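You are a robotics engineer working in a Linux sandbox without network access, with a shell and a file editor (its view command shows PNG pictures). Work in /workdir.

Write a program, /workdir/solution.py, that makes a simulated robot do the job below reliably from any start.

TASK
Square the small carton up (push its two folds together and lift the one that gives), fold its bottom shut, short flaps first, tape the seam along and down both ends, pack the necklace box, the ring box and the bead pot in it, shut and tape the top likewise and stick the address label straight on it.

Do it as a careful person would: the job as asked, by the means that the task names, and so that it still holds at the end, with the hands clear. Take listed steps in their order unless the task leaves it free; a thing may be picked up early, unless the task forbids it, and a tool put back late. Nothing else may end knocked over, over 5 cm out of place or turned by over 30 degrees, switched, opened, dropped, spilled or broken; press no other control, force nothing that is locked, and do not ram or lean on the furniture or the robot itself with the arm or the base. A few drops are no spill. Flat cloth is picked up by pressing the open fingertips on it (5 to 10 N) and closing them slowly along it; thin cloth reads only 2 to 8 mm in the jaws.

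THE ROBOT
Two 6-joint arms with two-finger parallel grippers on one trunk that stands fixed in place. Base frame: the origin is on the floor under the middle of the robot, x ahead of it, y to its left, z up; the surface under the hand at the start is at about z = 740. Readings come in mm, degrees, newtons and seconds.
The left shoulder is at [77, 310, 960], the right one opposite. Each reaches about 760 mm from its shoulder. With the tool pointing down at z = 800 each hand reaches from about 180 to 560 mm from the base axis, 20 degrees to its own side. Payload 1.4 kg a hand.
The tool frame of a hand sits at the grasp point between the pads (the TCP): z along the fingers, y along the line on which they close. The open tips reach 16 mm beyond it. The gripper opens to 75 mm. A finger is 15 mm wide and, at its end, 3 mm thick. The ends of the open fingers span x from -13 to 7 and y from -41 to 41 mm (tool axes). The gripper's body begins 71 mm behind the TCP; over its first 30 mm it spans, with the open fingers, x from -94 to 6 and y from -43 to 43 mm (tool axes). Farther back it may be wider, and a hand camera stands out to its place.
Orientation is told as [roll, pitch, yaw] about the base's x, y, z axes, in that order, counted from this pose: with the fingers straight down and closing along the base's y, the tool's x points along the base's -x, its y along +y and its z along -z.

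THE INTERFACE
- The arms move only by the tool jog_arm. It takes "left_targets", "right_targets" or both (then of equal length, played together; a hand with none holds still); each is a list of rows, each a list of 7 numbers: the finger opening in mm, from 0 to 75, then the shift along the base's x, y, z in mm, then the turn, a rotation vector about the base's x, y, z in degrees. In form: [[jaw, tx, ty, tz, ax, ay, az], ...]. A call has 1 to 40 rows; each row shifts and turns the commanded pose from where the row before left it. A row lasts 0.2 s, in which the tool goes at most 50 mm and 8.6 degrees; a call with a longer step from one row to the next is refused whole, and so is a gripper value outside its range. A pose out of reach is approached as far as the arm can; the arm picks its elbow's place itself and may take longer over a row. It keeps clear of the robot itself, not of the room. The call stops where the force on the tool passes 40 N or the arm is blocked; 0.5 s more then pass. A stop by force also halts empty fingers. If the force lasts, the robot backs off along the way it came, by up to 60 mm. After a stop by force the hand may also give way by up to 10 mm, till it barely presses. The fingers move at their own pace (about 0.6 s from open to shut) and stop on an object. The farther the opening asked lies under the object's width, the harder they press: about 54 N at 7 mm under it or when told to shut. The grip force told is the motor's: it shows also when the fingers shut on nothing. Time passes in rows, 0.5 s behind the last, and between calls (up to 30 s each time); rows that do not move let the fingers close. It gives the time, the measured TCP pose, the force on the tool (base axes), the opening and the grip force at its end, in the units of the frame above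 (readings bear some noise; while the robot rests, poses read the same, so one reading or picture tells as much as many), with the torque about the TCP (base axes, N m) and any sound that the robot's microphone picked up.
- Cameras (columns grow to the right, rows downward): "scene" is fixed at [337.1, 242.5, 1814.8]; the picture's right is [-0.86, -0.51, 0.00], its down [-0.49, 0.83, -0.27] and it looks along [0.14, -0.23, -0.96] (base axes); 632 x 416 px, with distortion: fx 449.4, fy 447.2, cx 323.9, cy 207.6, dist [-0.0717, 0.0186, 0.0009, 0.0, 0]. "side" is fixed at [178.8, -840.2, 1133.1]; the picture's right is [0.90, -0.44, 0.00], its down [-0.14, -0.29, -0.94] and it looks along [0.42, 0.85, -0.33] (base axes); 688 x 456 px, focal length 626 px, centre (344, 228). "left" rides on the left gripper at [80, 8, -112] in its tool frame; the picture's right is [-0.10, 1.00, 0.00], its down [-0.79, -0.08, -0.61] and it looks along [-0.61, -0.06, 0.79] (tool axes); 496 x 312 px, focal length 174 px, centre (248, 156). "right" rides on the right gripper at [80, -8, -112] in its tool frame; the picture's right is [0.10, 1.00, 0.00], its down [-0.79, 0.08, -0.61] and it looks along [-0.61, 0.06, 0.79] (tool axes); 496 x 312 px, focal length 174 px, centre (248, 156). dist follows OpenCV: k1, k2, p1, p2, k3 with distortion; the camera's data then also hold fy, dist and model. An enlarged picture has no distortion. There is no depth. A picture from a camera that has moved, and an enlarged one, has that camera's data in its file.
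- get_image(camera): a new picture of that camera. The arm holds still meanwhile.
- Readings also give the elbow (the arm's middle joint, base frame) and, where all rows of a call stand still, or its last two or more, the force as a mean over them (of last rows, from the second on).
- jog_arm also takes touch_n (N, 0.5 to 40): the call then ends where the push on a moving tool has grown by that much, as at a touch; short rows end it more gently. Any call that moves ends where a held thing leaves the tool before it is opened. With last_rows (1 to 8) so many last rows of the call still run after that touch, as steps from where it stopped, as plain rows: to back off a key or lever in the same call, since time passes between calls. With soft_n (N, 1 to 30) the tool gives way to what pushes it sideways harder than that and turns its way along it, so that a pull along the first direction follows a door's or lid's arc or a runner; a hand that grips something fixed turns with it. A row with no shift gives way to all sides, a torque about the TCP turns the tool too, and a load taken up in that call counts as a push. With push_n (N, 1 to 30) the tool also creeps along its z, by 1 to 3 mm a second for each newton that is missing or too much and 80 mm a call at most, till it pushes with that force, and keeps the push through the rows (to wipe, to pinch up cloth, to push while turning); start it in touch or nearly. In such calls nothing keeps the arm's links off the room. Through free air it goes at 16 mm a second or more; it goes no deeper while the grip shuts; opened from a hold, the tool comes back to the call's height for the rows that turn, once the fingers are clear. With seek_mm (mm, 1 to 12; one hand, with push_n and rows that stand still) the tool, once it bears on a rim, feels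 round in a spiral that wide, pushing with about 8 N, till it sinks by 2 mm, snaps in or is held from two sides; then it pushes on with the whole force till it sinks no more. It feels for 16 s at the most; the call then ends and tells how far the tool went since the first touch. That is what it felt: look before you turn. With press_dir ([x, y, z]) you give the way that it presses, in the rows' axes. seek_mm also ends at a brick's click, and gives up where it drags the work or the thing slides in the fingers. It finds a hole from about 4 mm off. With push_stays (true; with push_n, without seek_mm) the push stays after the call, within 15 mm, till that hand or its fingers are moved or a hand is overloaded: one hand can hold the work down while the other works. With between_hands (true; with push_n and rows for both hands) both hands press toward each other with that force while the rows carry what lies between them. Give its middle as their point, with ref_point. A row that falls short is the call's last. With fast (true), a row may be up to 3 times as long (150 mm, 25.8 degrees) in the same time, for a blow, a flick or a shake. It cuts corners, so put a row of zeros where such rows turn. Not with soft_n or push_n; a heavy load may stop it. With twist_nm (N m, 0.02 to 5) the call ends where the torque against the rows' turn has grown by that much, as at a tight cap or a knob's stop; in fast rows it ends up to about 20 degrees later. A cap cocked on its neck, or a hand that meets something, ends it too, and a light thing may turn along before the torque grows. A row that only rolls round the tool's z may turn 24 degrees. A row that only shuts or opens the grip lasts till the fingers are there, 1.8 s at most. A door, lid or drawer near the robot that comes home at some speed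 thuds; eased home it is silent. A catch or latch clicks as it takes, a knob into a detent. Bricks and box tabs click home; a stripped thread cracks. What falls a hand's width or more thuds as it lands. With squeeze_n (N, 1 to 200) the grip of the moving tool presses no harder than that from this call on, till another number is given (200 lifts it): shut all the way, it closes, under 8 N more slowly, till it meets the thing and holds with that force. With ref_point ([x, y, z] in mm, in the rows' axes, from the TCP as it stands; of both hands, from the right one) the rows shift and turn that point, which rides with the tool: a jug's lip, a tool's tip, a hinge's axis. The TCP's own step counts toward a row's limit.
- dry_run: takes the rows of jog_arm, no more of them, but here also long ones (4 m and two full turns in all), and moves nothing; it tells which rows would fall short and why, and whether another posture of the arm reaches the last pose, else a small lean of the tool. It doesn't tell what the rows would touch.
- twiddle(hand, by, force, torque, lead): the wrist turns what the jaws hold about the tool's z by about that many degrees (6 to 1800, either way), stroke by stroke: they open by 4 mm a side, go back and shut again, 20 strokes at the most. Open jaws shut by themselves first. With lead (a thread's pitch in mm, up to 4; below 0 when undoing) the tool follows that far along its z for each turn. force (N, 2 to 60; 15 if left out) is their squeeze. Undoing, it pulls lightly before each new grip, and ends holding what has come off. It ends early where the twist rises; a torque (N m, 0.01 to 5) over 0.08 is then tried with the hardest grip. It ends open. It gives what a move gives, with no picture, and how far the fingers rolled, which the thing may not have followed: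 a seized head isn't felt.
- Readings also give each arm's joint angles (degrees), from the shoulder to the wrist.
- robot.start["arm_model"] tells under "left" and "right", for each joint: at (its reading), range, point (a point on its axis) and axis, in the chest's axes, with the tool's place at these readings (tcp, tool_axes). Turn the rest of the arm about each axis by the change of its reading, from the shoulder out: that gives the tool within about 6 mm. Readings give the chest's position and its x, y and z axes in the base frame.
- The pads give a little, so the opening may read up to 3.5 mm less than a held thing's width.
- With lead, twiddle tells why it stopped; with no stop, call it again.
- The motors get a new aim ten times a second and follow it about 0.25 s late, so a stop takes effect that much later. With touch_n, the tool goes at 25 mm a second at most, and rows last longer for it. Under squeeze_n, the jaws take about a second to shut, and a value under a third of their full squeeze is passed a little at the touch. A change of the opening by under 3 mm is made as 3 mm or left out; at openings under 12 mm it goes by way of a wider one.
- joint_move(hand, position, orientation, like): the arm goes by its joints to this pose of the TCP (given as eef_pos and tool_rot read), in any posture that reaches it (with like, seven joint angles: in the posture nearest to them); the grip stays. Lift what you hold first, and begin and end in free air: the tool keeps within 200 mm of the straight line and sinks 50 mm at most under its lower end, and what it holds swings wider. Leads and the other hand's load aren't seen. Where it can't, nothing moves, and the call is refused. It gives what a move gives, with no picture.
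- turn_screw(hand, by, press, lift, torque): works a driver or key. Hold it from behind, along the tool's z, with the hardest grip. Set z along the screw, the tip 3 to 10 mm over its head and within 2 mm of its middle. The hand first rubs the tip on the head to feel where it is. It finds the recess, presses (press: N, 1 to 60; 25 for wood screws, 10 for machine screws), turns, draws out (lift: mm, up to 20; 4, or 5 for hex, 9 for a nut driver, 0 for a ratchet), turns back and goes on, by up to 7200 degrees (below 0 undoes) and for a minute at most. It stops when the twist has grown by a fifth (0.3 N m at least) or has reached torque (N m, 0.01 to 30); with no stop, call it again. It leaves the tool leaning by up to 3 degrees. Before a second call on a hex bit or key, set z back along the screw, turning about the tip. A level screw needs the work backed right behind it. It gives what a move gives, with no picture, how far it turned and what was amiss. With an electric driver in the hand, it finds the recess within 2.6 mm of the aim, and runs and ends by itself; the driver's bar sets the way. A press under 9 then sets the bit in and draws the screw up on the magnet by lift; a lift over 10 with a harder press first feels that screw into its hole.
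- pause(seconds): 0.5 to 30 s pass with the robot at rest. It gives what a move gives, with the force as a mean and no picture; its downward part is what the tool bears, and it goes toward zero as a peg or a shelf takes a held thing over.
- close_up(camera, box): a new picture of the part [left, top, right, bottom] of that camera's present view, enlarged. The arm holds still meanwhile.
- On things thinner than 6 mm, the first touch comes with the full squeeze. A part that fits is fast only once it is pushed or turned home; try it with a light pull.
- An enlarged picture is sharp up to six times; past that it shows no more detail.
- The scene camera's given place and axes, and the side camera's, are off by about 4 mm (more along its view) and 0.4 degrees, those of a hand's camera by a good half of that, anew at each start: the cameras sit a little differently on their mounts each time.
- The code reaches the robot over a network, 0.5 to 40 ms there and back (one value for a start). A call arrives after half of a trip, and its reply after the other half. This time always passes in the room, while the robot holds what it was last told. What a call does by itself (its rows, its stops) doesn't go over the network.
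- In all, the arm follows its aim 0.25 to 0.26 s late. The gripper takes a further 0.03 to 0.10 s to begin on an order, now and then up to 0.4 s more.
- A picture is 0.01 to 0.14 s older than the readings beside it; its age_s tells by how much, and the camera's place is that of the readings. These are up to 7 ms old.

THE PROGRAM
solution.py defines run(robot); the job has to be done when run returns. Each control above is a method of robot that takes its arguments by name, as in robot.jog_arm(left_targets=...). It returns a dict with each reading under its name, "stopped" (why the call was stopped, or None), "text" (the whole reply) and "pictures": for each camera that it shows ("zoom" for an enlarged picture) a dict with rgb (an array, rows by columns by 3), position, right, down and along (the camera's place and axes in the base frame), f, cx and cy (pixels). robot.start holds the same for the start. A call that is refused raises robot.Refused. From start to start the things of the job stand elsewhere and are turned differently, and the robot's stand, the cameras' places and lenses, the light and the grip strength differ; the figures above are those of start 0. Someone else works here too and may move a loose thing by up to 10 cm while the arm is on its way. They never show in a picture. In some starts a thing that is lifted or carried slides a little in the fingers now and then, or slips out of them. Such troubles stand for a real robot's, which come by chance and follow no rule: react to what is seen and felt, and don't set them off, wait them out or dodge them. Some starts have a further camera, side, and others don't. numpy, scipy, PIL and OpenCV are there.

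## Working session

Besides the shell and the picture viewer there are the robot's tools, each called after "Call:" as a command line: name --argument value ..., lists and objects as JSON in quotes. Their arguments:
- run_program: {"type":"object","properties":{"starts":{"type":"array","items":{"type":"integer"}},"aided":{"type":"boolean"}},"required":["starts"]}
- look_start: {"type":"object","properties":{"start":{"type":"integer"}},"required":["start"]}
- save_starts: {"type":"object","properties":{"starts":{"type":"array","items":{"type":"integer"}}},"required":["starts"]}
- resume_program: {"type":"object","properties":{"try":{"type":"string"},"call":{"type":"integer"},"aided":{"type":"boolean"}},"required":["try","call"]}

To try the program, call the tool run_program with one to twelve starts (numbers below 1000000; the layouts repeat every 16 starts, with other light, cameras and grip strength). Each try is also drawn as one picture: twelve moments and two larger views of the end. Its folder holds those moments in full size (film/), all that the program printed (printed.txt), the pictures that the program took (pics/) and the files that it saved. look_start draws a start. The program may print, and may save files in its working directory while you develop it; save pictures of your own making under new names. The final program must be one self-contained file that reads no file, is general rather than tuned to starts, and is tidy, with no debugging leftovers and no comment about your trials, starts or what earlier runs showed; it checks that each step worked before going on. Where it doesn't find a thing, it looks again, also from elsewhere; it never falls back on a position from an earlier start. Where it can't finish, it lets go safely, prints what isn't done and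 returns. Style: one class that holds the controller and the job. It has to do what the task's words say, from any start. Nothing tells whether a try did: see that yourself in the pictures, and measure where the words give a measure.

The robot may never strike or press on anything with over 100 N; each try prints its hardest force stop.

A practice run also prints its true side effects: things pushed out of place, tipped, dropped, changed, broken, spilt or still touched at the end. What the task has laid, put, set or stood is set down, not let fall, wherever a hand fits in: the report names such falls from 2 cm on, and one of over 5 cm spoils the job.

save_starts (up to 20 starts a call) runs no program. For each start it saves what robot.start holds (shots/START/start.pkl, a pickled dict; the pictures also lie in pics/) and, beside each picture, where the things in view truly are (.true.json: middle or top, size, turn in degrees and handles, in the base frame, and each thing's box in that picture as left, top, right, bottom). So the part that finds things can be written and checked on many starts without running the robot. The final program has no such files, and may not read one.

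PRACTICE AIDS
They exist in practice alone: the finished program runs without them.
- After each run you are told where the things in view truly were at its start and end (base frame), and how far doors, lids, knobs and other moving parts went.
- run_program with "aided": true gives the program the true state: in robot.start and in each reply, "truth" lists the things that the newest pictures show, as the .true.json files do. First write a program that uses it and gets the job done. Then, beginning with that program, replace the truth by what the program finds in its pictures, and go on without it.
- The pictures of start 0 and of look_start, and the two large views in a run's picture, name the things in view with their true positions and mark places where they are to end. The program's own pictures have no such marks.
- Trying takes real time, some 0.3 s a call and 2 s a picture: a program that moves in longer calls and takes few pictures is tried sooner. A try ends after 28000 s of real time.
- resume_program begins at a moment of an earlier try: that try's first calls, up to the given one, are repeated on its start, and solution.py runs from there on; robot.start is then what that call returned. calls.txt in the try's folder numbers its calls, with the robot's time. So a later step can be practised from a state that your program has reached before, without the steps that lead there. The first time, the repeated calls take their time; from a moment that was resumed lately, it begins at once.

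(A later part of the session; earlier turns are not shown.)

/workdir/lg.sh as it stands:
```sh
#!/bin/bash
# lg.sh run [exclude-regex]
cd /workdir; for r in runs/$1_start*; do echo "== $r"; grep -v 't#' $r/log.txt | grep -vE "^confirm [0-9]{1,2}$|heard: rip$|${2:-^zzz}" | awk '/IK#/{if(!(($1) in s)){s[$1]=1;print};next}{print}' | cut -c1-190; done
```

Call:
run_program --starts '[49,55,58,60,68,69,70,72,75,77,78,79]'

```text
start 49: the program ran to its end; ended at 1406 s after 623 calls; force stops 0; side effects: none; picture: runs/132_start49/film.png
truly, at the start (base frame, mm): small carton middle [483.0, -184.0, 742.0], turned -76.0 degrees; necklace box middle [617.0, 108.0, 753.0], turned 135.0 degrees; small carton inside top [440.0, -195.0, 813.0], turned -76.0 degrees; ring box middle [410.0, -26.0, 758.0], turned -113.0 degrees; bead pot middle [414.0, 57.0, 767.0], turned -9.0 degrees; address label middle [680.0, -91.0, 815.0], turned -58.0 degrees; small carton front bottom flap middle [399.0, -205.0, 742.0], turned to 0.0 degrees (shut 90.0, open 0.0); small carton left bottom flap middle [396.0, -175.0, 748.0], turned to 0.0 degrees (shut 90.0, open 0.0); small carton back bottom flap middle [434.0, -341.0, 751.0], turned to 0.0 degrees (shut 90.0, open 0.0); small carton right bottom flap middle [445.0, -369.0, 744.0], turned to -0.0 degrees (shut 90.0, open 0.0); small carton left wall middle [476.0, -155.0, 748.0], turned to 2.0 degrees (shut 90.0, open 0.0); small carton back wall middle [517.0, -319.0, 751.0], turned to 178.0 degrees (shut 90.0, open 0.0); small carton right wall middle [525.0, -349.0, 744.0], turned to 2.0 degrees (shut 90.0, open 0.0); small carton left top flap middle [556.0, -134.0, 748.0], turned to 0.0 degrees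 (shut 90.0, open 0.0); small carton front top flap middle [567.0, -163.0, 742.0], turned to 0.0 degrees (shut 90.0, open 0.0); small carton back top flap middle [601.0, -298.0, 751.0], turned to 0.0 degrees (shut 90.0, open 0.0)
truly, at the end (base frame, mm): small carton middle [479.0, -49.0, 792.0], turned -38.0 degrees; necklace box middle [454.0, -76.0, 760.0], turned -39.0 degrees; small carton inside top [434.0, -105.0, 748.0], turned -38.0 degrees; ring box middle [451.0, -146.0, 765.0], turned 140.0 degrees; bead pot middle [406.0, -116.0, 773.0], turned 170.0 degrees; address label middle [458.0, -81.0, 845.0], turned -126.0 degrees; red tape gun middle [546.0, -614.0, 769.0], turned 6.0 degrees
truly, parts that move: small carton front bottom flap turns from 90 (shut) to 0 (open) degrees: 0 at the start, -0.3 to 90.3 on the way, 90 at the end; small carton left bottom flap turns from 90 (shut) to 0 (open) degrees: 0 at the start, 0 to 138.3 on the way, 89.7 at the end; small carton back bottom flap turns from 90 (shut) to 0 (open) degrees: 0 at the start, -17.7 to 90.3 on the way, 90 at the end; small carton right bottom flap turns from 90 (shut) to 0 (open) degrees: -0 at the start, -0 to 129.4 on the way, 89.7 at the end; small carton left wall turns from 90 (shut) to 0 (open) degrees: 2 at the start, 2 to 135 on the way, 89.6 at the end; small carton back wall turns from 90 (shut) to 0 (open) degrees: 178 at the start, 45 to 178 on the way, 90.4 at the end; small carton right wall turns from 90 (shut) to 0 (open) degrees: 2 at the start, 2 to 135 on the way, 89.6 at the end; small carton left top flap turns from 90 (shut) to 0 (open) degrees: 0 at the start, -1.8 to 132.9 on the way, 89.9 at the end
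The carton is packed, taped and labelled.

start 55: the program ran to its end; ended at 1435 s after 608 calls; force stops 0; side effects: none; picture: runs/132_start55/film.png
truly, at the start (base frame, mm): small carton middle [447.0, -38.0, 742.0], turned 1.0 degrees; necklace box middle [479.0, 248.0, 753.0], turned 75.0 degrees; small carton inside top [447.0, -83.0, 813.0], turned 1.0 degrees; ring box middle [379.0, 146.0, 758.0], turned -175.0 degrees; bead pot middle [358.0, 219.0, 767.0], turned -178.0 degrees; address label middle [604.0, 238.0, 815.0], turned -122.0 degrees; small carton left bottom flap middle [418.0, -121.0, 748.0], turned to 0.0 degrees (shut 90.0, open 0.0); small carton left wall middle [416.0, -39.0, 748.0], turned to 2.0 degrees (shut 90.0, open 0.0); small carton front bottom flap middle [448.0, -124.0, 742.0], turned to 0.0 degrees (shut 90.0, open 0.0); small carton left top flap middle [415.0, 44.0, 748.0], turned to 0.0 degrees (shut 90.0, open 0.0); small carton front top flap middle [445.0, 48.0, 742.0], turned to 0.0 degrees (shut 90.0, open 0.0); small carton back bottom flap middle [588.0, -122.0, 751.0], turned to 0.0 degrees (shut 90.0, open 0.0); small carton back wall middle [586.0, -36.0, 751.0], turned to 178.0 degrees (shut 90.0, open 0.0); label feeder middle [636.0, 217.0, 777.0], turned -122.0 degrees; small carton back top flap middle [585.0, 51.0, 751.0], turned to 0.0 degrees (shut 90.0, open 0.0); small carton right top flap middle [615.0, 47.0, 744.0], turned to -0.0 degrees (shut 90.0, open 0.0)
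truly, at the end (base frame, mm): small carton middle [486.0, -51.0, 792.0], turned -39.0 degrees; necklace box middle [440.0, -62.0, 760.0], turned 142.0 degrees; small carton inside top [442.0, -107.0, 748.0], turned -39.0 degrees; ring box middle [459.0, -150.0, 765.0], turned 142.0 degrees; bead pot middle [415.0, -119.0, 773.0], turned -157.0 degrees; address label middle [465.0, -82.0, 845.0], turned -129.0 degrees; red tape gun middle [496.0, -465.0, 769.0], turned 5.0 degrees
truly, parts that move: small carton left bottom flap turns from 90 (shut) to 0 (open) degrees: 0 at the start, 0 to 135.4 on the way, 89.7 at the end; small carton left wall turns from 90 (shut) to 0 (open) degrees: 2 at the start, 2 to 135 on the way, 89.4 at the end; small carton front bottom flap turns from 90 (shut) to 0 (open) degrees: 0 at the start, -0.4 to 90.3 on the way, 90 at the end; small carton left top flap turns from 90 (shut) to 0 (open) degrees: 0 at the start, -2.2 to 132.7 on the way, 89.8 at the end; small carton front top flap turns from 90 (shut) to 0 (open) degrees: 0 at the start, -22 to 90.1 on the way, 90.1 at the end; small carton back bottom flap turns from 90 (shut) to 0 (open) degrees: 0 at the start, -20.3 to 90.2 on the way, 90 at the end; small carton back wall turns from 90 (shut) to 0 (open) degrees: 178 at the start, 45 to 178 on the way, 90.6 at the end; small carton back top flap turns from 90 (shut) to 0 (open) degrees: 0 at the start, -0.8 to 90.3 on the way, 90.1 at the end
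The carton is packed, taped and labelled.

start 58: the program ran to its end; ended at 1212 s after 554 calls; force stops 0; side effects: none; picture: runs/132_start58/film.png
truly, at the start (base frame, mm): small carton middle [475.0, -180.0, 742.0], turned -90.0 degrees; necklace box middle [601.0, -38.0, 753.0], turned 9.0 degrees; small carton inside top [430.0, -180.0, 813.0], turned -90.0 degrees; ring box middle [441.0, 187.0, 758.0], turned -140.0 degrees; bead pot middle [342.0, 143.0, 767.0], turned -43.0 degrees; address label middle [588.0, 80.0, 815.0], turned -90.0 degrees; small carton front bottom flap middle [389.0, -180.0, 742.0], turned to 0.0 degrees (shut 90.0, open 0.0); small carton left bottom flap middle [393.0, -150.0, 748.0], turned to 0.0 degrees (shut 90.0, open 0.0); small carton back bottom flap middle [389.0, -320.0, 751.0], turned to 0.0 degrees (shut 90.0, open 0.0); small carton right bottom flap middle [392.0, -350.0, 744.0], turned to -0.0 degrees (shut 90.0, open 0.0); small carton left wall middle [475.0, -150.0, 748.0], turned to 2.0 degrees (shut 90.0, open 0.0); small carton back wall middle [475.0, -320.0, 751.0], turned to 178.0 degrees (shut 90.0, open 0.0); small carton right wall middle [475.0, -350.0, 744.0], turned to 2.0 degrees (shut 90.0, open 0.0); small carton left top flap middle [557.0, -150.0, 748.0], turned to 0.0 degrees (shut 90.0, open 0.0); small carton front top flap middle [561.0, -180.0, 742.0], turned to 0.0 degrees (shut 90.0, open 0.0); small carton back top flap middle [561.0, -320.0, 751.0], turned to 0.0 degrees (shut 90.0, open 0.0)
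truly, at the end (base frame, mm): small carton middle [489.0, -46.0, 792.0], turned -36.0 degrees; necklace box middle [465.0, -73.0, 760.0], turned -30.0 degrees; small carton inside top [447.0, -104.0, 748.0], turned -36.0 degrees; bead pot middle [424.0, -120.0, 773.0], turned 104.0 degrees; address label middle [468.0, -76.0, 845.0], turned -126.0 degrees; red tape gun middle [497.0, -567.0, 769.0], turned 6.0 degrees
truly, parts that move: small carton front bottom flap turns from 90 (shut) to 0 (open) degrees: 0 at the start, -0.7 to 90.3 on the way, 90 at the end; small carton left bottom flap turns from 90 (shut) to 0 (open) degrees: 0 at the start, 0 to 136.9 on the way, 89.7 at the end; small carton back bottom flap turns from 90 (shut) to 0 (open) degrees: 0 at the start, -21.4 to 90.3 on the way, 90 at the end; small carton right bottom flap turns from 90 (shut) to 0 (open) degrees: -0 at the start, -0 to 126 on the way, 89.7 at the end; small carton left wall turns from 90 (shut) to 0 (open) degrees: 2 at the start, 2 to 135 on the way, 89.5 at the end; small carton back wall turns from 90 (shut) to 0 (open) degrees: 178 at the start, 45 to 178 on the way, 90.5 at the end; small carton right wall turns from 90 (shut) to 0 (open) degrees: 2 at the start, 2 to 135 on the way, 89.5 at the end; small carton left top flap turns from 90 (shut) to 0 (open) degrees: 0 at the start, -1.9 to 132.5 on the way, 90 at the end
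The carton is packed, taped and labelled.

start 60: the program ran to its end; ended at 1218 s after 540 calls; force stops 0; side effects: none; picture: runs/132_start60/film.png
truly, at the start (base frame, mm): small carton middle [436.0, -63.0, 742.0], turned -106.0 degrees; necklace box middle [336.0, 152.0, 753.0], turned 171.0 degrees; small carton inside top [393.0, -50.0, 813.0], turned -106.0 degrees; ring box middle [367.0, 334.0, 758.0], turned 117.0 degrees; bead pot middle [475.0, 218.0, 767.0], turned -163.0 degrees; address label middle [570.0, 131.0, 815.0], turned -81.0 degrees; small carton front bottom flap middle [353.0, -38.0, 742.0], turned to 0.0 degrees (shut 90.0, open 0.0); small carton left bottom flap middle [365.0, -11.0, 748.0], turned to 0.0 degrees (shut 90.0, open 0.0); small carton back bottom flap middle [313.0, -173.0, 751.0], turned to 0.0 degrees (shut 90.0, open 0.0); small carton left wall middle [444.0, -34.0, 748.0], turned to 2.0 degrees (shut 90.0, open 0.0); small carton back wall middle [396.0, -197.0, 751.0], turned to 178.0 degrees (shut 90.0, open 0.0); small carton left top flap middle [523.0, -57.0, 748.0], turned to 0.0 degrees (shut 90.0, open 0.0); small carton front top flap middle [519.0, -87.0, 742.0], turned to 0.0 degrees (shut 90.0, open 0.0); small carton back top flap middle [479.0, -221.0, 751.0], turned to 0.0 degrees (shut 90.0, open 0.0); label feeder middle [607.0, 137.0, 777.0], turned -81.0 degrees
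truly, at the end (base frame, mm): small carton middle [492.0, -55.0, 792.0], turned -40.0 degrees; necklace box middle [464.0, -80.0, 760.0], turned -37.0 degrees; small carton inside top [446.0, -110.0, 748.0], turned -40.0 degrees; ring box middle [463.0, -154.0, 765.0], turned 51.0 degrees; bead pot middle [419.0, -122.0, 773.0], turned -143.0 degrees; address label middle [471.0, -81.0, 845.0], turned -130.0 degrees; red tape gun middle [444.0, -465.0, 769.0], turned 5.0 degrees
truly, parts that move: small carton front bottom flap turns from 90 (shut) to 0 (open) degrees: 0 at the start, -1.5 to 90.3 on the way, 90 at the end; small carton left bottom flap turns from 90 (shut) to 0 (open) degrees: 0 at the start, 0 to 135 on the way, 89.7 at the end; small carton back bottom flap turns from 90 (shut) to 0 (open) degrees: 0 at the start, -24.7 to 90.3 on the way, 90 at the end; small carton left wall turns from 90 (shut) to 0 (open) degrees: 2 at the start, 2 to 135 on the way, 89.3 at the end; small carton back wall turns from 90 (shut) to 0 (open) degrees: 178 at the start, 45 to 178 on the way, 90.7 at the end; small carton left top flap turns from 90 (shut) to 0 (open) degrees: 0 at the start, -1.8 to 131.9 on the way, 90 at the end; small carton front top flap turns from 90 (shut) to 0 (open) degrees: 0 at the start, -22.6 to 90.3 on the way, 90.3 at the end; small carton back top flap turns from 90 (shut) to 0 (open) degrees: 0 at the start, 0 to 90.3 on the way, 90.2 at the end
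The carton is packed, taped and labelled.

start 68: the program ran to its end; ended at 1400 s after 626 calls; force stops 0; side effects: none; picture: runs/132_start68/film.png
truly, at the start (base frame, mm): small carton middle [475.0, -249.0, 742.0], turned 0.0 degrees; necklace box middle [431.0, 43.0, 753.0], turned 179.0 degrees; small carton inside top [475.0, -293.0, 813.0], turned 0.0 degrees; ring box middle [463.0, -61.0, 758.0], turned 178.0 degrees; bead pot middle [521.0, 140.0, 767.0], turned 166.0 degrees; address label middle [617.0, 81.0, 815.0], turned -78.0 degrees; small carton left wall middle [445.0, -249.0, 748.0], turned to 2.0 degrees (shut 90.0, open 0.0); small carton left top flap middle [445.0, -166.0, 748.0], turned to 0.0 degrees (shut 90.0, open 0.0); small carton left bottom flap middle [444.0, -331.0, 748.0], turned to 0.0 degrees (shut 90.0, open 0.0); small carton front top flap middle [475.0, -162.0, 742.0], turned to 0.0 degrees (shut 90.0, open 0.0); small carton front bottom flap middle [475.0, -335.0, 742.0], turned to 0.0 degrees (shut 90.0, open 0.0); small carton back wall middle [615.0, -249.0, 751.0], turned to 178.0 degrees (shut 90.0, open 0.0); small carton back top flap middle [615.0, -163.0, 751.0], turned to 0.0 degrees (shut 90.0, open 0.0); small carton back bottom flap middle [614.0, -335.0, 751.0], turned to 0.0 degrees (shut 90.0, open 0.0); red tape gun middle [499.0, -513.0, 769.0], turned 5.0 degrees; small carton right top flap middle [645.0, -166.0, 744.0], turned to -0.0 degrees (shut 90.0, open 0.0)
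truly, at the end (base frame, mm): small carton middle [490.0, -45.0, 792.0], turned -38.0 degrees; necklace box middle [464.0, -68.0, 760.0], turned 145.0 degrees; small carton inside top [446.0, -102.0, 748.0], turned -38.0 degrees; ring box middle [467.0, -141.0, 765.0], turned 144.0 degrees; bead pot middle [422.0, -114.0, 773.0], turned -24.0 degrees; address label middle [467.0, -75.0, 845.0], turned -128.0 degrees; red tape gun middle [497.0, -515.0, 769.0], turned 5.0 degrees
truly, parts that move: small carton left wall turns from 90 (shut) to 0 (open) degrees: 2 at the start, 2 to 135 on the way, 89.8 at the end; small carton left top flap turns from 90 (shut) to 0 (open) degrees: 0 at the start, -1.5 to 133.5 on the way, 90 at the end; small carton left bottom flap turns from 90 (shut) to 0 (open) degrees: 0 at the start, 0 to 135.9 on the way, 89.7 at the end; small carton front top flap turns from 90 (shut) to 0 (open) degrees: 0 at the start, -21.5 to 90.3 on the way, 90.3 at the end; small carton front bottom flap turns from 90 (shut) to 0 (open) degrees: 0 at the start, -0.8 to 90.3 on the way, 90 at the end; small carton back wall turns from 90 (shut) to 0 (open) degrees: 178 at the start, 45 to 178 on the way, 90.2 at the end; small carton back top flap turns from 90 (shut) to 0 (open) degrees: 0 at the start, -0.4 to 90.3 on the way, 90.2 at the end; small carton back bottom flap turns from 90 (shut) to 0 (open) degrees: 0 at the start, -21.5 to 90.3 on the way, 90 at the end
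trouble: an arm was stopped (stopped in row 4 (right hand): the held thing left the tool; the commanded pose is now the measured one)
The carton is packed, taped and labelled.

start 69: the program ran to its end; ended at 1335 s after 582 calls; force stops 0; side effects: necklace box was let fall 2 cm into its place; picture: runs/132_start69/film.png
truly, at the start (base frame, mm): small carton middle [419.0, -54.0, 742.0], turned -90.0 degrees; necklace box middle [346.0, 379.0, 753.0], turned -2.0 degrees; small carton inside top [374.0, -54.0, 813.0], turned -90.0 degrees; ring box middle [310.0, 114.0, 758.0], turned -62.0 degrees; bead pot middle [350.0, 215.0, 767.0], turned -30.0 degrees; address label middle [458.0, 208.0, 815.0], turned -103.0 degrees; small carton left bottom flap middle [336.0, -24.0, 748.0], turned to 0.0 degrees (shut 90.0, open 0.0); small carton front bottom flap middle [333.0, -54.0, 742.0], turned to 0.0 degrees (shut 90.0, open 0.0); small carton left wall middle [419.0, -24.0, 748.0], turned to 2.0 degrees (shut 90.0, open 0.0); small carton back bottom flap middle [333.0, -194.0, 751.0], turned to 0.0 degrees (shut 90.0, open 0.0); small carton back wall middle [419.0, -194.0, 751.0], turned to 178.0 degrees (shut 90.0, open 0.0); small carton left top flap middle [501.0, -24.0, 748.0], turned to 0.0 degrees (shut 90.0, open 0.0); label feeder middle [495.0, 199.0, 777.0], turned -103.0 degrees; small carton front top flap middle [505.0, -54.0, 742.0], turned to 0.0 degrees (shut 90.0, open 0.0); small carton back top flap middle [506.0, -194.0, 751.0], turned to 0.0 degrees (shut 90.0, open 0.0)
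truly, at the end (base frame, mm): small carton middle [485.0, -40.0, 792.0], turned -37.0 degrees; necklace box middle [439.0, -54.0, 760.0], turned -35.0 degrees; small carton inside top [442.0, -98.0, 748.0], turned -37.0 degrees; ring box middle [457.0, -135.0, 765.0], turned 143.0 degrees; bead pot middle [412.0, -109.0, 773.0], turned 134.0 degrees; address label middle [463.0, -69.0, 845.0], turned -126.0 degrees; red tape gun middle [440.0, -411.0, 769.0], turned 4.0 degrees
truly, parts that move: small carton left bottom flap turns from 90 (shut) to 0 (open) degrees: 0 at the start, 0 to 135.5 on the way, 89.7 at the end; small carton front bottom flap turns from 90 (shut) to 0 (open) degrees: 0 at the start, -1.3 to 90.3 on the way, 90 at the end; small carton left wall turns from 90 (shut) to 0 (open) degrees: 2 at the start, 2 to 135 on the way, 89.1 at the end; small carton back bottom flap turns from 90 (shut) to 0 (open) degrees: 0 at the start, -22.6 to 90.3 on the way, 90 at the end; small carton back wall turns from 90 (shut) to 0 (open) degrees: 178 at the start, 45 to 178 on the way, 90.9 at the end; small carton left top flap turns from 90 (shut) to 0 (open) degrees: 0 at the start, -1.8 to 118.9 on the way, 90 at the end; small carton front top flap turns from 90 (shut) to 0 (open) degrees: 0 at the start, -24 to 90.3 on the way, 90.3 at the end; small carton back top flap turns from 90 (shut) to 0 (open) degrees: 0 at the start, 0 to 90.3 on the way, 90.2 at the end
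The carton is packed, taped and labelled.

start 70: the program ran to its end; ended at 1263 s after 573 calls; force stops 0; side effects: none; picture: runs/132_start70/film.png
truly, at the start (base frame, mm): small carton middle [381.0, -57.0, 742.0], turned -58.0 degrees; necklace box middle [415.0, 233.0, 753.0], turned 32.0 degrees; small carton inside top [343.0, -80.0, 813.0], turned -58.0 degrees; ring box middle [595.0, 11.0, 758.0], turned -173.0 degrees; bead pot middle [393.0, 112.0, 767.0], turned 92.0 degrees; address label middle [535.0, 241.0, 815.0], turned -88.0 degrees; small carton left bottom flap middle [295.0, -74.0, 748.0], turned to 0.0 degrees (shut 90.0, open 0.0); small carton front bottom flap middle [307.0, -102.0, 742.0], turned to 0.0 degrees (shut 90.0, open 0.0); small carton left wall middle [365.0, -31.0, 748.0], turned to 2.0 degrees (shut 90.0, open 0.0); small carton left top flap middle [435.0, 12.0, 748.0], turned to 0.0 degrees (shut 90.0, open 0.0); label feeder middle [573.0, 243.0, 777.0], turned -88.0 degrees; small carton back bottom flap middle [380.0, -221.0, 751.0], turned to 0.0 degrees (shut 90.0, open 0.0); small carton front top flap middle [454.0, -11.0, 742.0], turned to 0.0 degrees (shut 90.0, open 0.0); small carton back wall middle [454.0, -176.0, 751.0], turned to 178.0 degrees (shut 90.0, open 0.0); small carton right bottom flap middle [400.0, -245.0, 744.0], turned to -0.0 degrees (shut 90.0, open 0.0); small carton right wall middle [470.0, -202.0, 744.0], turned to 2.0 degrees (shut 90.0, open 0.0)
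truly, at the end (base frame, mm): small carton middle [497.0, -56.0, 792.0], turned -37.0 degrees; necklace box middle [470.0, -85.0, 760.0], turned -35.0 degrees; small carton inside top [454.0, -114.0, 748.0], turned -37.0 degrees; ring box middle [475.0, -158.0, 765.0], turned 53.0 degrees; bead pot middle [428.0, -130.0, 773.0], turned 114.0 degrees; address label middle [474.0, -84.0, 845.0], turned -127.0 degrees; red tape gun middle [446.0, -465.0, 769.0], turned 6.0 degrees
truly, parts that move: small carton left bottom flap turns from 90 (shut) to 0 (open) degrees: 0 at the start, 0 to 136.3 on the way, 89.7 at the end; small carton front bottom flap turns from 90 (shut) to 0 (open) degrees: 0 at the start, 0 to 90.3 on the way, 90 at the end; small carton left wall turns from 90 (shut) to 0 (open) degrees: 2 at the start, 2 to 135 on the way, 89.8 at the end; small carton left top flap turns from 90 (shut) to 0 (open) degrees: 0 at the start, -1.6 to 131.9 on the way, 90 at the end; small carton back bottom flap turns from 90 (shut) to 0 (open) degrees: 0 at the start, -25.2 to 90.3 on the way, 90 at the end; small carton front top flap turns from 90 (shut) to 0 (open) degrees: 0 at the start, -22.3 to 90.3 on the way, 90.3 at the end; small carton back wall turns from 90 (shut) to 0 (open) degrees: 178 at the start, 45 to 178 on the way, 90.2 at the end; small carton right bottom flap turns from 90 (shut) to 0 (open) degrees: -0 at the start, -0 to 129.8 on the way, 89.7 at the end
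The carton is packed, taped and labelled.

start 72: the program ran to its end; ended at 1275 s after 561 calls; force stops 0; side effects: none; picture: runs/132_start72/film.png
truly, at the start (base frame, mm): necklace box middle [443.0, 192.0, 753.0], turned -17.0 degrees; small carton inside top [430.0, -180.0, 813.0], turned -90.0 degrees; ring box middle [603.0, -40.0, 758.0], turned 40.0 degrees; bead pot middle [419.0, 3.0, 767.0], turned -1.0 degrees; address label middle [588.0, 80.0, 815.0], turned -90.0 degrees; small carton left bottom flap middle [393.0, -150.0, 748.0], turned to 0.0 degrees (shut 90.0, open 0.0); small carton front bottom flap middle [389.0, -180.0, 742.0], turned to 0.0 degrees (shut 90.0, open 0.0); small carton back bottom flap middle [389.0, -320.0, 751.0], turned to 0.0 degrees (shut 90.0, open 0.0); small carton left wall middle [475.0, -150.0, 748.0], turned to 2.0 degrees (shut 90.0, open 0.0); small carton right bottom flap middle [392.0, -350.0, 744.0], turned to -0.0 degrees (shut 90.0, open 0.0); small carton back wall middle [475.0, -320.0, 751.0], turned to 178.0 degrees (shut 90.0, open 0.0); small carton right wall middle [475.0, -350.0, 744.0], turned to 2.0 degrees (shut 90.0, open 0.0); small carton left top flap middle [557.0, -150.0, 748.0], turned to 0.0 degrees (shut 90.0, open 0.0); small carton front top flap middle [561.0, -180.0, 742.0], turned to 0.0 degrees (shut 90.0, open 0.0); small carton back top flap middle [561.0, -320.0, 751.0], turned to 0.0 degrees (shut 90.0, open 0.0); small carton right top flap middle [557.0, -350.0, 744.0], turned to -0.0 degrees (shut 90.0, open 0.0)
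truly, at the end (base frame, mm): small carton middle [487.0, -59.0, 792.0], turned -37.0 degrees; necklace box middle [460.0, -84.0, 760.0], turned -35.0 degrees; small carton inside top [443.0, -116.0, 748.0], turned -37.0 degrees; ring box middle [463.0, -159.0, 765.0], turned 144.0 degrees; bead pot middle [417.0, -129.0, 773.0], turned 19.0 degrees; address label middle [461.0, -89.0, 845.0], turned -128.0 degrees; red tape gun middle [499.0, -563.0, 769.0], turned 5.0 degrees
truly, parts that move: small carton left bottom flap turns from 90 (shut) to 0 (open) degrees: 0 at the start, 0 to 138.2 on the way, 89.7 at the end; small carton front bottom flap turns from 90 (shut) to 0 (open) degrees: 0 at the start, -0.9 to 90.3 on the way, 90 at the end; small carton back bottom flap turns from 90 (shut) to 0 (open) degrees: 0 at the start, -17.6 to 90.3 on the way, 90 at the end; small carton left wall turns from 90 (shut) to 0 (open) degrees: 2 at the start, 2 to 135 on the way, 89.7 at the end; small carton right bottom flap turns from 90 (shut) to 0 (open) degrees: -0 at the start, -0 to 132.5 on the way, 89.7 at the end; small carton back wall turns from 90 (shut) to 0 (open) degrees: 178 at the start, 45 to 178 on the way, 90.3 at the end; small carton right wall turns from 90 (shut) to 0 (open) degrees: 2 at the start, 2 to 135 on the way, 89.7 at the end; small carton left top flap turns from 90 (shut) to 0 (open) degrees: 0 at the start, -1.7 to 132.8 on the way, 89.8 at the end
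The carton is packed, taped and labelled.

start 75: the program ran to its end; ended at 1320 s after 599 calls; force stops 0; side effects: none; picture: runs/132_start75/film.png
truly, at the start (base frame, mm): small carton middle [419.0, -272.0, 742.0], turned -63.0 degrees; necklace box middle [412.0, 84.0, 753.0], turned 177.0 degrees; small carton inside top [379.0, -292.0, 813.0], turned -63.0 degrees; ring box middle [364.0, -50.0, 758.0], turned 149.0 degrees; bead pot middle [404.0, 209.0, 767.0], turned 14.0 degrees; address label middle [556.0, 36.0, 815.0], turned -127.0 degrees; small carton left bottom flap middle [332.0, -282.0, 748.0], turned to 0.0 degrees (shut 90.0, open 0.0); small carton left wall middle [405.0, -245.0, 748.0], turned to 2.0 degrees (shut 90.0, open 0.0); small carton front bottom flap middle [342.0, -310.0, 742.0], turned to 0.0 degrees (shut 90.0, open 0.0); small carton left top flap middle [479.0, -208.0, 748.0], turned to 0.0 degrees (shut 90.0, open 0.0); small carton front top flap middle [496.0, -233.0, 742.0], turned to 0.0 degrees (shut 90.0, open 0.0); small carton back bottom flap middle [405.0, -435.0, 751.0], turned to 0.0 degrees (shut 90.0, open 0.0); small carton back wall middle [482.0, -396.0, 751.0], turned to 178.0 degrees (shut 90.0, open 0.0); small carton right bottom flap middle [422.0, -460.0, 744.0], turned to -0.0 degrees (shut 90.0, open 0.0); small carton back top flap middle [559.0, -358.0, 751.0], turned to 0.0 degrees (shut 90.0, open 0.0); label feeder middle [587.0, 13.0, 777.0], turned -127.0 degrees
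truly, at the end (base frame, mm): small carton middle [492.0, -57.0, 792.0], turned -37.0 degrees; necklace box middle [469.0, -83.0, 760.0], turned 149.0 degrees; small carton inside top [449.0, -115.0, 748.0], turned -37.0 degrees; ring box middle [469.0, -161.0, 765.0], turned 143.0 degrees; bead pot middle [424.0, -132.0, 773.0], turned 31.0 degrees; address label middle [470.0, -83.0, 845.0], turned -128.0 degrees; red tape gun middle [496.0, -565.0, 769.0], turned 4.0 degrees
truly, parts that move: small carton left bottom flap turns from 90 (shut) to 0 (open) degrees: 0 at the start, 0 to 135.2 on the way, 89.7 at the end; small carton left wall turns from 90 (shut) to 0 (open) degrees: 2 at the start, 2 to 135 on the way, 89.1 at the end; small carton front bottom flap turns from 90 (shut) to 0 (open) degrees: 0 at the start, -1.2 to 90.3 on the way, 90 at the end; small carton left top flap turns from 90 (shut) to 0 (open) degrees: 0 at the start, -1.5 to 131.7 on the way, 90 at the end; small carton front top flap turns from 90 (shut) to 0 (open) degrees: 0 at the start, -21.3 to 90.3 on the way, 90.3 at the end; small carton back bottom flap turns from 90 (shut) to 0 (open) degrees: 0 at the start, -28.8 to 90.3 on the way, 90 at the end; small carton back wall turns from 90 (shut) to 0 (open) degrees: 178 at the start, 45 to 178 on the way, 90.9 at the end; small carton right bottom flap turns from 90 (shut) to 0 (open) degrees: -0 at the start, -0 to 128 on the way, 89.7 at the end
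The carton is packed, taped and labelled.

start 77: the program ran to its end; ended at 1352 s after 619 calls; force stops 0; side effects: none; picture: runs/132_start77/film.png
truly, at the start (base frame, mm): small carton middle [435.0, -177.0, 742.0], turned -27.0 degrees; necklace box middle [490.0, 86.0, 753.0], turned 107.0 degrees; small carton inside top [415.0, -216.0, 813.0], turned -27.0 degrees; ring box middle [362.0, 19.0, 758.0], turned -77.0 degrees; bead pot middle [619.0, -24.0, 767.0], turned -32.0 degrees; address label middle [622.0, 99.0, 815.0], turned -78.0 degrees; small carton left bottom flap middle [371.0, -236.0, 748.0], turned to 0.0 degrees (shut 90.0, open 0.0); small carton front bottom flap middle [396.0, -254.0, 742.0], turned to 0.0 degrees (shut 90.0, open 0.0); small carton left wall middle [408.0, -163.0, 748.0], turned to 2.0 degrees (shut 90.0, open 0.0); small carton left top flap middle [446.0, -90.0, 748.0], turned to 0.0 degrees (shut 90.0, open 0.0); small carton back bottom flap middle [520.0, -318.0, 751.0], turned to 0.0 degrees (shut 90.0, open 0.0); small carton front top flap middle [475.0, -100.0, 742.0], turned to 0.0 degrees (shut 90.0, open 0.0); small carton back wall middle [559.0, -241.0, 751.0], turned to 178.0 degrees (shut 90.0, open 0.0); small carton right bottom flap middle [548.0, -328.0, 744.0], turned to -0.0 degrees (shut 90.0, open 0.0); small carton back top flap middle [599.0, -164.0, 751.0], turned to 0.0 degrees (shut 90.0, open 0.0); label feeder middle [659.0, 107.0, 777.0], turned -78.0 degrees
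truly, at the end (base frame, mm): small carton middle [490.0, -49.0, 792.0], turned -38.0 degrees; necklace box middle [466.0, -75.0, 760.0], turned 145.0 degrees; small carton inside top [445.0, -105.0, 748.0], turned -38.0 degrees; ring box middle [468.0, -147.0, 765.0], turned -125.0 degrees; bead pot middle [421.0, -119.0, 773.0], turned -2.0 degrees; address label middle [466.0, -77.0, 845.0], turned -129.0 degrees; red tape gun middle [496.0, -569.0, 769.0], turned 5.0 degrees
truly, parts that move: small carton left bottom flap turns from 90 (shut) to 0 (open) degrees: 0 at the start, 0 to 138.2 on the way, 89.7 at the end; small carton front bottom flap turns from 90 (shut) to 0 (open) degrees: 0 at the start, -0.7 to 90.3 on the way, 90 at the end; small carton left wall turns from 90 (shut) to 0 (open) degrees: 2 at the start, 2 to 135 on the way, 89.4 at the end; small carton left top flap turns from 90 (shut) to 0 (open) degrees: 0 at the start, -2 to 132.7 on the way, 90 at the end; small carton back bottom flap turns from 90 (shut) to 0 (open) degrees: 0 at the start, -21.7 to 90.3 on the way, 90 at the end; small carton front top flap turns from 90 (shut) to 0 (open) degrees: 0 at the start, -23.1 to 90.3 on the way, 90.3 at the end; small carton back wall turns from 90 (shut) to 0 (open) degrees: 178 at the start, 45 to 178 on the way, 90.6 at the end; small carton right bottom flap turns from 90 (shut) to 0 (open) degrees: -0 at the start, -0 to 132 on the way, 89.7 at the end
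The carton is packed, taped and labelled.

start 78: the program ran to its end; ended at 234 s after 136 calls; force stops 0; side effects: none; picture: runs/132_start78/film.png
truly, at the start (base frame, mm): small carton middle [424.0, -192.0, 742.0], turned -79.0 degrees; necklace box middle [420.0, 10.0, 753.0], turned -94.0 degrees; small carton inside top [380.0, -200.0, 813.0], turned -79.0 degrees; ring box middle [277.0, -38.0, 758.0], turned -146.0 degrees; bead pot middle [398.0, 134.0, 767.0], turned 72.0 degrees; address label middle [538.0, 30.0, 815.0], turned -90.0 degrees; small carton left bottom flap middle [337.0, -178.0, 748.0], turned to 0.0 degrees (shut 90.0, open 0.0); small carton front bottom flap middle [339.0, -208.0, 742.0], turned to 0.0 degrees (shut 90.0, open 0.0); small carton left wall middle [418.0, -162.0, 748.0], turned to 2.0 degrees (shut 90.0, open 0.0); small carton back bottom flap middle [365.0, -345.0, 751.0], turned to 0.0 degrees (shut 90.0, open 0.0); small carton back wall middle [450.0, -329.0, 751.0], turned to 178.0 degrees (shut 90.0, open 0.0); small carton right bottom flap middle [375.0, -374.0, 744.0], turned to -0.0 degrees (shut 90.0, open 0.0); small carton left top flap middle [499.0, -147.0, 748.0], turned to 0.0 degrees (shut 90.0, open 0.0); small carton right wall middle [456.0, -359.0, 744.0], turned to 2.0 degrees (shut 90.0, open 0.0); small carton front top flap middle [509.0, -176.0, 742.0], turned to 0.0 degrees (shut 90.0, open 0.0); small carton back top flap middle [535.0, -313.0, 751.0], turned to 0.0 degrees (shut 90.0, open 0.0)
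truly, at the end (base frame, mm): small carton middle [428.0, -184.0, 742.0], turned -69.0 degrees; necklace box middle [452.0, 207.0, 753.0], turned -50.0 degrees; small carton inside top [386.0, -200.0, 813.0], turned -69.0 degrees; ring box middle [295.0, 110.0, 758.0], turned -151.0 degrees; bead pot middle [398.0, 134.0, 767.0], turned 72.0 degrees; address label middle [538.0, 30.0, 815.0], turned -90.0 degrees; small carton right bottom flap middle [391.0, -321.0, 812.0], turned to -0.0 degrees (shut 90.0, open 0.0); small carton back bottom flap middle [356.0, -239.0, 883.0], turned to 0.0 degrees (shut 90.0, open 0.0); red tape gun middle [450.0, -613.0, 769.0], turned 20.0 degrees; small carton right wall middle [469.0, -292.0, 812.0], turned to 79.2 degrees (shut 90.0, open 0.0); small carton back wall middle [437.0, -209.0, 883.0], turned to 100.8 degrees (shut 90.0, open 0.0); small carton front bottom flap middle [347.0, -215.0, 743.0], turned to 1.2 degrees (shut 90.0, open 0.0); small carton left bottom flap middle [320.0, -130.0, 813.0], turned to 0.0 degrees (shut 90.0, open 0.0)
truly, parts that move: small carton left bottom flap turns from 90 (shut) to 0 (open) degrees: 0 at the start, 0 to 0 on the way, 0 at the end; small carton front bottom flap turns from 90 (shut) to 0 (open) degrees: 0 at the start, 0 to 1.3 on the way, 1.2 at the end; small carton left wall turns from 90 (shut) to 0 (open) degrees: 2 at the start, 2 to 135 on the way, 79.2 at the end; small carton back bottom flap turns from 90 (shut) to 0 (open) degrees: 0 at the start, 0 to 0 on the way, 0 at the end; small carton back wall turns from 90 (shut) to 0 (open) degrees: 178 at the start, 45 to 178 on the way, 100.8 at the end; small carton right bottom flap turns from 90 (shut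) to 0 (open) degrees: -0 at the start, -0 to -0 on the way, -0 at the end; small carton left top flap turns from 90 (shut) to 0 (open) degrees: 0 at the start, 0 to 0 on the way, 0 at the end; small carton right wall turns from 90 (shut) to 0 (open) degrees: 2 at the start, 2 to 135 on the way, 79.2 at the end
trouble: the left arm can't reach its goal
trouble: the left arm can't reach its goal
trouble: the left arm can't reach its goal
trouble: the left arm can't reach its goal
Not done: stand the carton with its bottom up, and all that follows it.

start 79: the program ran to its end; ended at 693 s after 532 calls; force stops 0; side effects: none; picture: runs/132_start79/film.png
truly, at the start (base frame, mm): small carton middle [413.0, -93.0, 742.0], turned -92.0 degrees; necklace box middle [471.0, 102.0, 753.0], turned -90.0 degrees; small carton inside top [369.0, -91.0, 813.0], turned -92.0 degrees; ring box middle [585.0, 39.0, 758.0], turned 108.0 degrees; bead pot middle [316.0, 65.0, 767.0], turned 53.0 degrees; address label middle [586.0, 186.0, 815.0], turned -79.0 degrees; small carton back bottom flap middle [322.0, -229.0, 751.0], turned to 0.0 degrees (shut 90.0, open 0.0); small carton front bottom flap middle [327.0, -90.0, 742.0], turned to 0.0 degrees (shut 90.0, open 0.0); small carton left bottom flap middle [332.0, -60.0, 748.0], turned to 0.0 degrees (shut 90.0, open 0.0); small carton right bottom flap middle [325.0, -260.0, 744.0], turned to -0.0 degrees (shut 90.0, open 0.0); small carton back wall middle [409.0, -232.0, 751.0], turned to 178.0 degrees (shut 90.0, open 0.0); small carton left wall middle [414.0, -62.0, 748.0], turned to 2.0 degrees (shut 90.0, open 0.0); small carton right wall middle [408.0, -263.0, 744.0], turned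 to 2.0 degrees (shut 90.0, open 0.0); small carton back top flap middle [495.0, -235.0, 751.0], turned to 0.0 degrees (shut 90.0, open 0.0); small carton front top flap middle [500.0, -96.0, 742.0], turned to 0.0 degrees (shut 90.0, open 0.0); small carton left top flap middle [497.0, -65.0, 748.0], turned to 0.0 degrees (shut 90.0, open 0.0)
truly, at the end (base frame, mm): small carton middle [413.0, -93.0, 742.0], turned -92.0 degrees; necklace box middle [455.0, 60.0, 753.0], turned 1.0 degrees; small carton inside top [369.0, -91.0, 813.0], turned -92.0 degrees; ring box middle [398.0, 199.0, 758.0], turned 63.0 degrees; bead pot middle [336.0, 118.0, 767.0], turned 53.0 degrees; address label middle [586.0, 186.0, 815.0], turned -79.0 degrees; red tape gun middle [500.0, -564.0, 769.0], turned 25.0 degrees; small carton right bottom flap middle [325.0, -260.0, 744.0], turned to -0.0 degrees (shut 90.0, open 0.0); small carton back bottom flap middle [322.0, -229.0, 751.0], turned to 0.0 degrees (shut 90.0, open 0.0); small carton right wall middle [408.0, -263.0, 744.0], turned to 2.0 degrees (shut 90.0, open 0.0); small carton back wall middle [409.0, -232.0, 751.0], turned to 178.0 degrees (shut 90.0, open 0.0)
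truly, parts that move: small carton back bottom flap turns from 90 (shut) to 0 (open) degrees: 0 at the start, 0 to 0 on the way, 0 at the end; small carton front bottom flap turns from 90 (shut) to 0 (open) degrees: 0 at the start, 0 to 0 on the way, 0 at the end; small carton left bottom flap turns from 90 (shut) to 0 (open) degrees: 0 at the start, 0 to 0 on the way, 0 at the end; small carton right bottom flap turns from 90 (shut) to 0 (open) degrees: -0 at the start, -0 to -0 on the way, -0 at the end; small carton back wall turns from 90 (shut) to 0 (open) degrees: 178 at the start, 178 to 178 on the way, 178 at the end; small carton left wall turns from 90 (shut) to 0 (open) degrees: 2 at the start, 2 to 2 on the way, 2 at the end; small carton right wall turns from 90 (shut) to 0 (open) degrees: 2 at the start, 2 to 2 on the way, 2 at the end; small carton back top flap turns from 90 (shut) to 0 (open) degrees: 0 at the start, 0 to 0 on the way, 0 at the end
trouble: the goods can't be put aside
trouble: the goods can't be put aside
trouble: the goods can't be put aside
trouble: the goods can't be put aside
Not done: square the carton up, and all that follows it.
```

```bash
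cd /workdir; ./lg.sh 132 > /tmp/l; awk '/== runs\/132_start78/,/END/' /tmp/l | cut -c1-150; awk '/== runs\/132_start79/,/END/' /tmp/l | head -40 | cut -c1-150;  awk '/== runs\/132_start69/,/END/' /tmp/l | grep -A12 "pack the neck" | cut -c1-150; awk '/== runs\/132_start68/,/END/' /tmp/l | grep -B5 -A14 "TROUBLE" | cut -c1-150; grep -E "^(inside|label)" /tmp/l | sort | cut -c1-60 | paste - - -; grep -E "^confirm" /tmp/l | sort -k2 -n | tail -8 | paste -s
```

```text
== runs/132_start78
STEP #0 0s find all things
STEP #42 81s lay the tape gun ready
seen tape gun [ 457.9 -620.     5.4] 0.06
seen tape gun [ 459.7 -619.6    5.1] 0.05
STEP #57 100s square the carton up
seen ring box [282.8 -45.2  34.6   0. ] 0.09
seen ring box [328.7  27.6  30.7   0. ] 0.03
seen ring box [330.   29.2  29.1   0. ] 0.03
seen ring box [329.2  30.7  29.5   0. ] 0.02
seen necklace box [425.5   1.2 -93.9   0. ] 0.02
seen necklace box [425.1   0.6 -93.9   0. ] 0.01
flat 337.66
span 23 321.71
   m#111 0.02 [ 441 -206  -69   90    8    0    0    0    0    0]  wall None bot None None None None top None None None None
STEP #112 202s stand the carton with its bottom up
TROUBLE #112 the left arm can't reach its goal ['stand:1295', 'travel:629']
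   m#117 0.02 [ 441 -206  -69   90    8    0    0    0    0    0]  wall None bot None None None None top None None None None
STEP #118 210s stand the carton with its bottom up
TROUBLE #118 the left arm can't reach its goal ['stand:1295', 'travel:629']
   m#123 0.02 [ 441 -206  -69   90    8    0    0    0    0    0]  wall None bot None None None None top None None None None
STEP #124 218s stand the carton with its bottom up
TROUBLE #124 the left arm can't reach its goal ['stand:1295', 'travel:629']
   m#129 0.02 [ 441 -206  -69   90    8    0    0    0    0    0]  wall None bot None None None None top None None None None
STEP #130 226s stand the carton with its bottom up
TROUBLE #130 the left arm can't reach its goal ['stand:1295', 'travel:629']
   m#135 0.02 [ 441 -206  -69   90    8    0    0    0    0    0]  wall None bot None None None None top None None None None
STEP #136 233s stand the carton with its bottom up
END cpu 20.09
== runs/132_start79
STEP #0 0s find all things
STEP #41 80s lay the tape gun ready
seen tape gun [ 500.4 -460.4    5.6] 0.05
seen tape gun [ 496.9 -461.2    5.4] 0.04
STEP #56 101s square the carton up
seen bead pot [317.4  66.   -4.3   0. ] 0.17
seen bead pot [317.8  67.   -5.1   0. ] 0.24
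seen ring box [588.4  42.7  18.    0. ] 0.03
seen ring box [587.   41.1  18.    0. ] 0.03
seen necklace box [472.6 104.3 -89.9   0. ] 0.02
seen necklace box [472.8 103.4 -89.9   0. ] 0.02
seen necklace box [463.5  58.5  -0.1   0. ] 0.03
seen necklace box [462.8  59.   -0.1   0. ] 0.02
seen necklace box [458.3  59.9  -0.1   0. ] 0.03
seen necklace box [457.9  59.5  -0.2   0. ] 0.03
seen necklace box [458.7  60.9   0.    0. ] 0.03
seen necklace box [458.3  60.3  -0.1   0. ] 0.02
seen necklace box [460.7  59.7  -0.1   0. ] 0.02
seen necklace box [460.2  59.6  -0.    0. ] 0.03
TROUBLE #166 the goods can't be put aside ['square_up:1172', 'make_room:1157', 'clear_away:1069']
STEP #172 258s square the carton up
seen necklace box [459.4  58.8   0.1   0. ] 0.02
seen necklace box [458.9  59.1   0.1   0. ] 0.03
seen necklace box [458.3  59.9   0.4   0. ] 0.03
seen necklace box [457.9  59.5   0.3   0. ] 0.02
seen necklace box [458.4  60.8   0.3   0. ] 0.02
seen necklace box [458.4  60.6   0.2   0. ] 0.02
seen necklace box [460.8  59.5   0.2   0. ] 0.03
seen necklace box [460.   60.9   0.3   0. ] 0.02
seen necklace box [462.5  60.2   0.3   0. ] 0.02
seen necklace box [462.6  60.6   0.4   0. ] 0.02
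seen necklace box [458.8  61.1   0.4   0. ] 0.02
seen necklace box [458.6  61.    0.6   0. ] 0.02
seen necklace box [459.4  61.2   0.5   0. ] 0.02
seen necklace box [459.1  61.4   0.5   0. ] 0.03
TROUBLE #280 the goods can't be put aside ['square_up:1172', 'make_room:1157', 'clear_away:1069']
STEP #286 398s square the carton up
seen necklace box [460.7  61.9   0.8   0. ] 0.02
seen necklace box [459.9  61.7   0.7   0. ] 0.03
STEP #298 740s pack the necklace box
seen necklace box [336.7 371.3  -1.9   0. ] 0.03
seen necklace box [337.3 370.4  -2.    0. ] 0.03
seen necklace box [362.4  -0.   28.9   0. ] 0.04
seen necklace box [362.8   0.4  28.9   0. ] 0.04
inside necklace box [-28.2  34.1   1.2] 0.0 0.17
   m#336 0.09 [ 484 -183  -55    0    1    0    0    0   -3   90]  wall None bot None None None None top None None None None
STEP #337 811s pack the ring box
seen ring box [309.4 105.2  28.6   0. ] 0.15
seen ring box [311.  104.   28.8   0. ] 0.16
inside ring box [ 34.9 -24.1   0.7] 0.0 0.16
   m#357 0.08 [ 481 -185  -55    0    1    0    0    0   -3   90]  wall None bot None None None None top None None None None
STEP #358 850s pack the bead pot
seen bead pot [509.9 140.1  -1.8   0. ] 0.23
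seen bead pot [509.  142.6 -13.5   0. ] 0.27
seen bead pot [384.2  35.9  11.8   0. ] 0.15
seen bead pot [385.1  34.4  -4.9   0. ] 0.14
   !#404 stopped in row 4 (right hand): the held thing left the tool; the commanded pose is now the measured one
TROUBLE #404 an arm was stopped (stopped in row 4 (right hand): the held thing left the tool; the commanded pose is now the measured one) ['pack:1457'
   m#411 0.12 [ 475 -191  -59    0    1    0    0    0   -3   90]  wall None bot None None None None top None None None None
STEP #412 926s find the bead pot
inside bead pot [ 41.4 -23.  -45. ] 0.0 1.0
   m#417 0.11 [ 476 -191  -58    0    0    0    0    0   -3   90]  wall None bot None None None None top None None None None
STEP #418 934s pack the bead pot
seen bead pot [380.   34.    2.5   0. ] 0.14
seen bead pot [378.7  36.8  -5.    0. ] 0.15
inside bead pot [-12.9 -33.1 -51. ] 0.0 0.1
   m#439 0.12 [ 475 -193  -59    0    0    0    0    0   -3   90]  wall None bot None None None None top None None None None
STEP #440 981s fold the top's right flap
   m#450 0.14 [ 475 -197  -60    0    1    0   70    0   -3   90]  wall None bot None None None None top None None None None
STEP #451 1014s fold the top's left flap
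   m#460 0.14 [ 474 -192  -59    0    0   70   70    0   -3   90]  wall None bot None None None None top None None None None
STEP #461 1046s fold the top's far flap
inside bead pot [ -9.5 -26.4 -50.2] 0.0 0.08	inside bead pot [ -9.8 -27.3 -44.6] 0.0 0.06	inside bead pot [ -9.8 -28.1 -44.3] 0.0 0.04
inside bead pot [ 41.4 -23.  -45. ] 0.0 1.0	inside bead pot [-10.5 -27.5 -45.9] 0.0 0.11	inside bead pot [-10.8 -29.4 -44.8] 0.0 0.1
inside bead pot [-11.7 -28.3 -50. ] 0.0 0.1	inside bead pot [-12.4 -27.6 -38.4] 0.0 0.09	inside bead pot [-12.9 -33.1 -51. ] 0.0 0.1
inside bead pot [-13.8 -29.8 -45.4] 0.0 0.03	inside bead pot [-15.1 -29.4 -48. ] 0.0 0.05	inside necklace box [-13.8  29.7   0.1] 0.0 0.13
inside necklace box [-14.3  31.   -0.5] 0.0 0.17	inside necklace box [-14.6  28.1  -0. ] 0.0 0.18	inside necklace box [-15.6  30.5  -0.3] 0.0 0.2
inside necklace box [-16.   30.2  -0.3] 0.0 0.2	inside necklace box [-17.2  33.1  -1. ] 0.0 0.17	inside necklace box [-19.1  31.2   0.3] 0.0 0.22
inside necklace box [-19.4  27.4  -0. ] 0.0 0.17	inside necklace box [-27.5  34.9   0.3] 0.0 0.19	inside necklace box [-28.2  34.1   1.2] 0.0 0.17
inside ring box [ 34.9 -24.1   0.7] 0.0 0.16	inside ring box [ 38.6 -31.2  -1.5] 0.0 0.15	inside ring box [ 39.9 -22.8   0.7] 0.0 0.17
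inside ring box [ 39.9 -24.9   2.2] 0.0 0.16	inside ring box [ 40.2 -27.5  -0. ] 0.0 0.15	inside ring box [ 40.4 -26.5   0.2] 0.0 0.12
inside ring box [ 40.4 -29.6   1.5] 0.0 0.09	inside ring box [ 40.6 -23.8   2.6] 0.0 0.08	inside ring box [ 43.1 -23.2   3.3] 0.0 0.09
inside ring box [ 44.6 -26.3  -0.1] 0.0 0.08	label [ 0.2  5.5 -0.7] 0.03	label [ 0.4 -1.1  0.4] 0.01
label [ 1.8 -3.7  1.9] 0.01	label [ 2.1  2.  -0.9] 0.01	label [-0.2  0.9 -0.5] 0.09
label [-0.6  1.3  0.9] 0.03	label [-0.7 -0.5 -0.3] 0.01	label [-1.   0.8 -0.1] 0.01
label [-2.1  1.  -0.7] 0.01	label [-3.8 -1.1 -0.9] 0.01	
confirm 115	confirm 136	confirm 152	confirm 153	confirm 170	confirm 257
```

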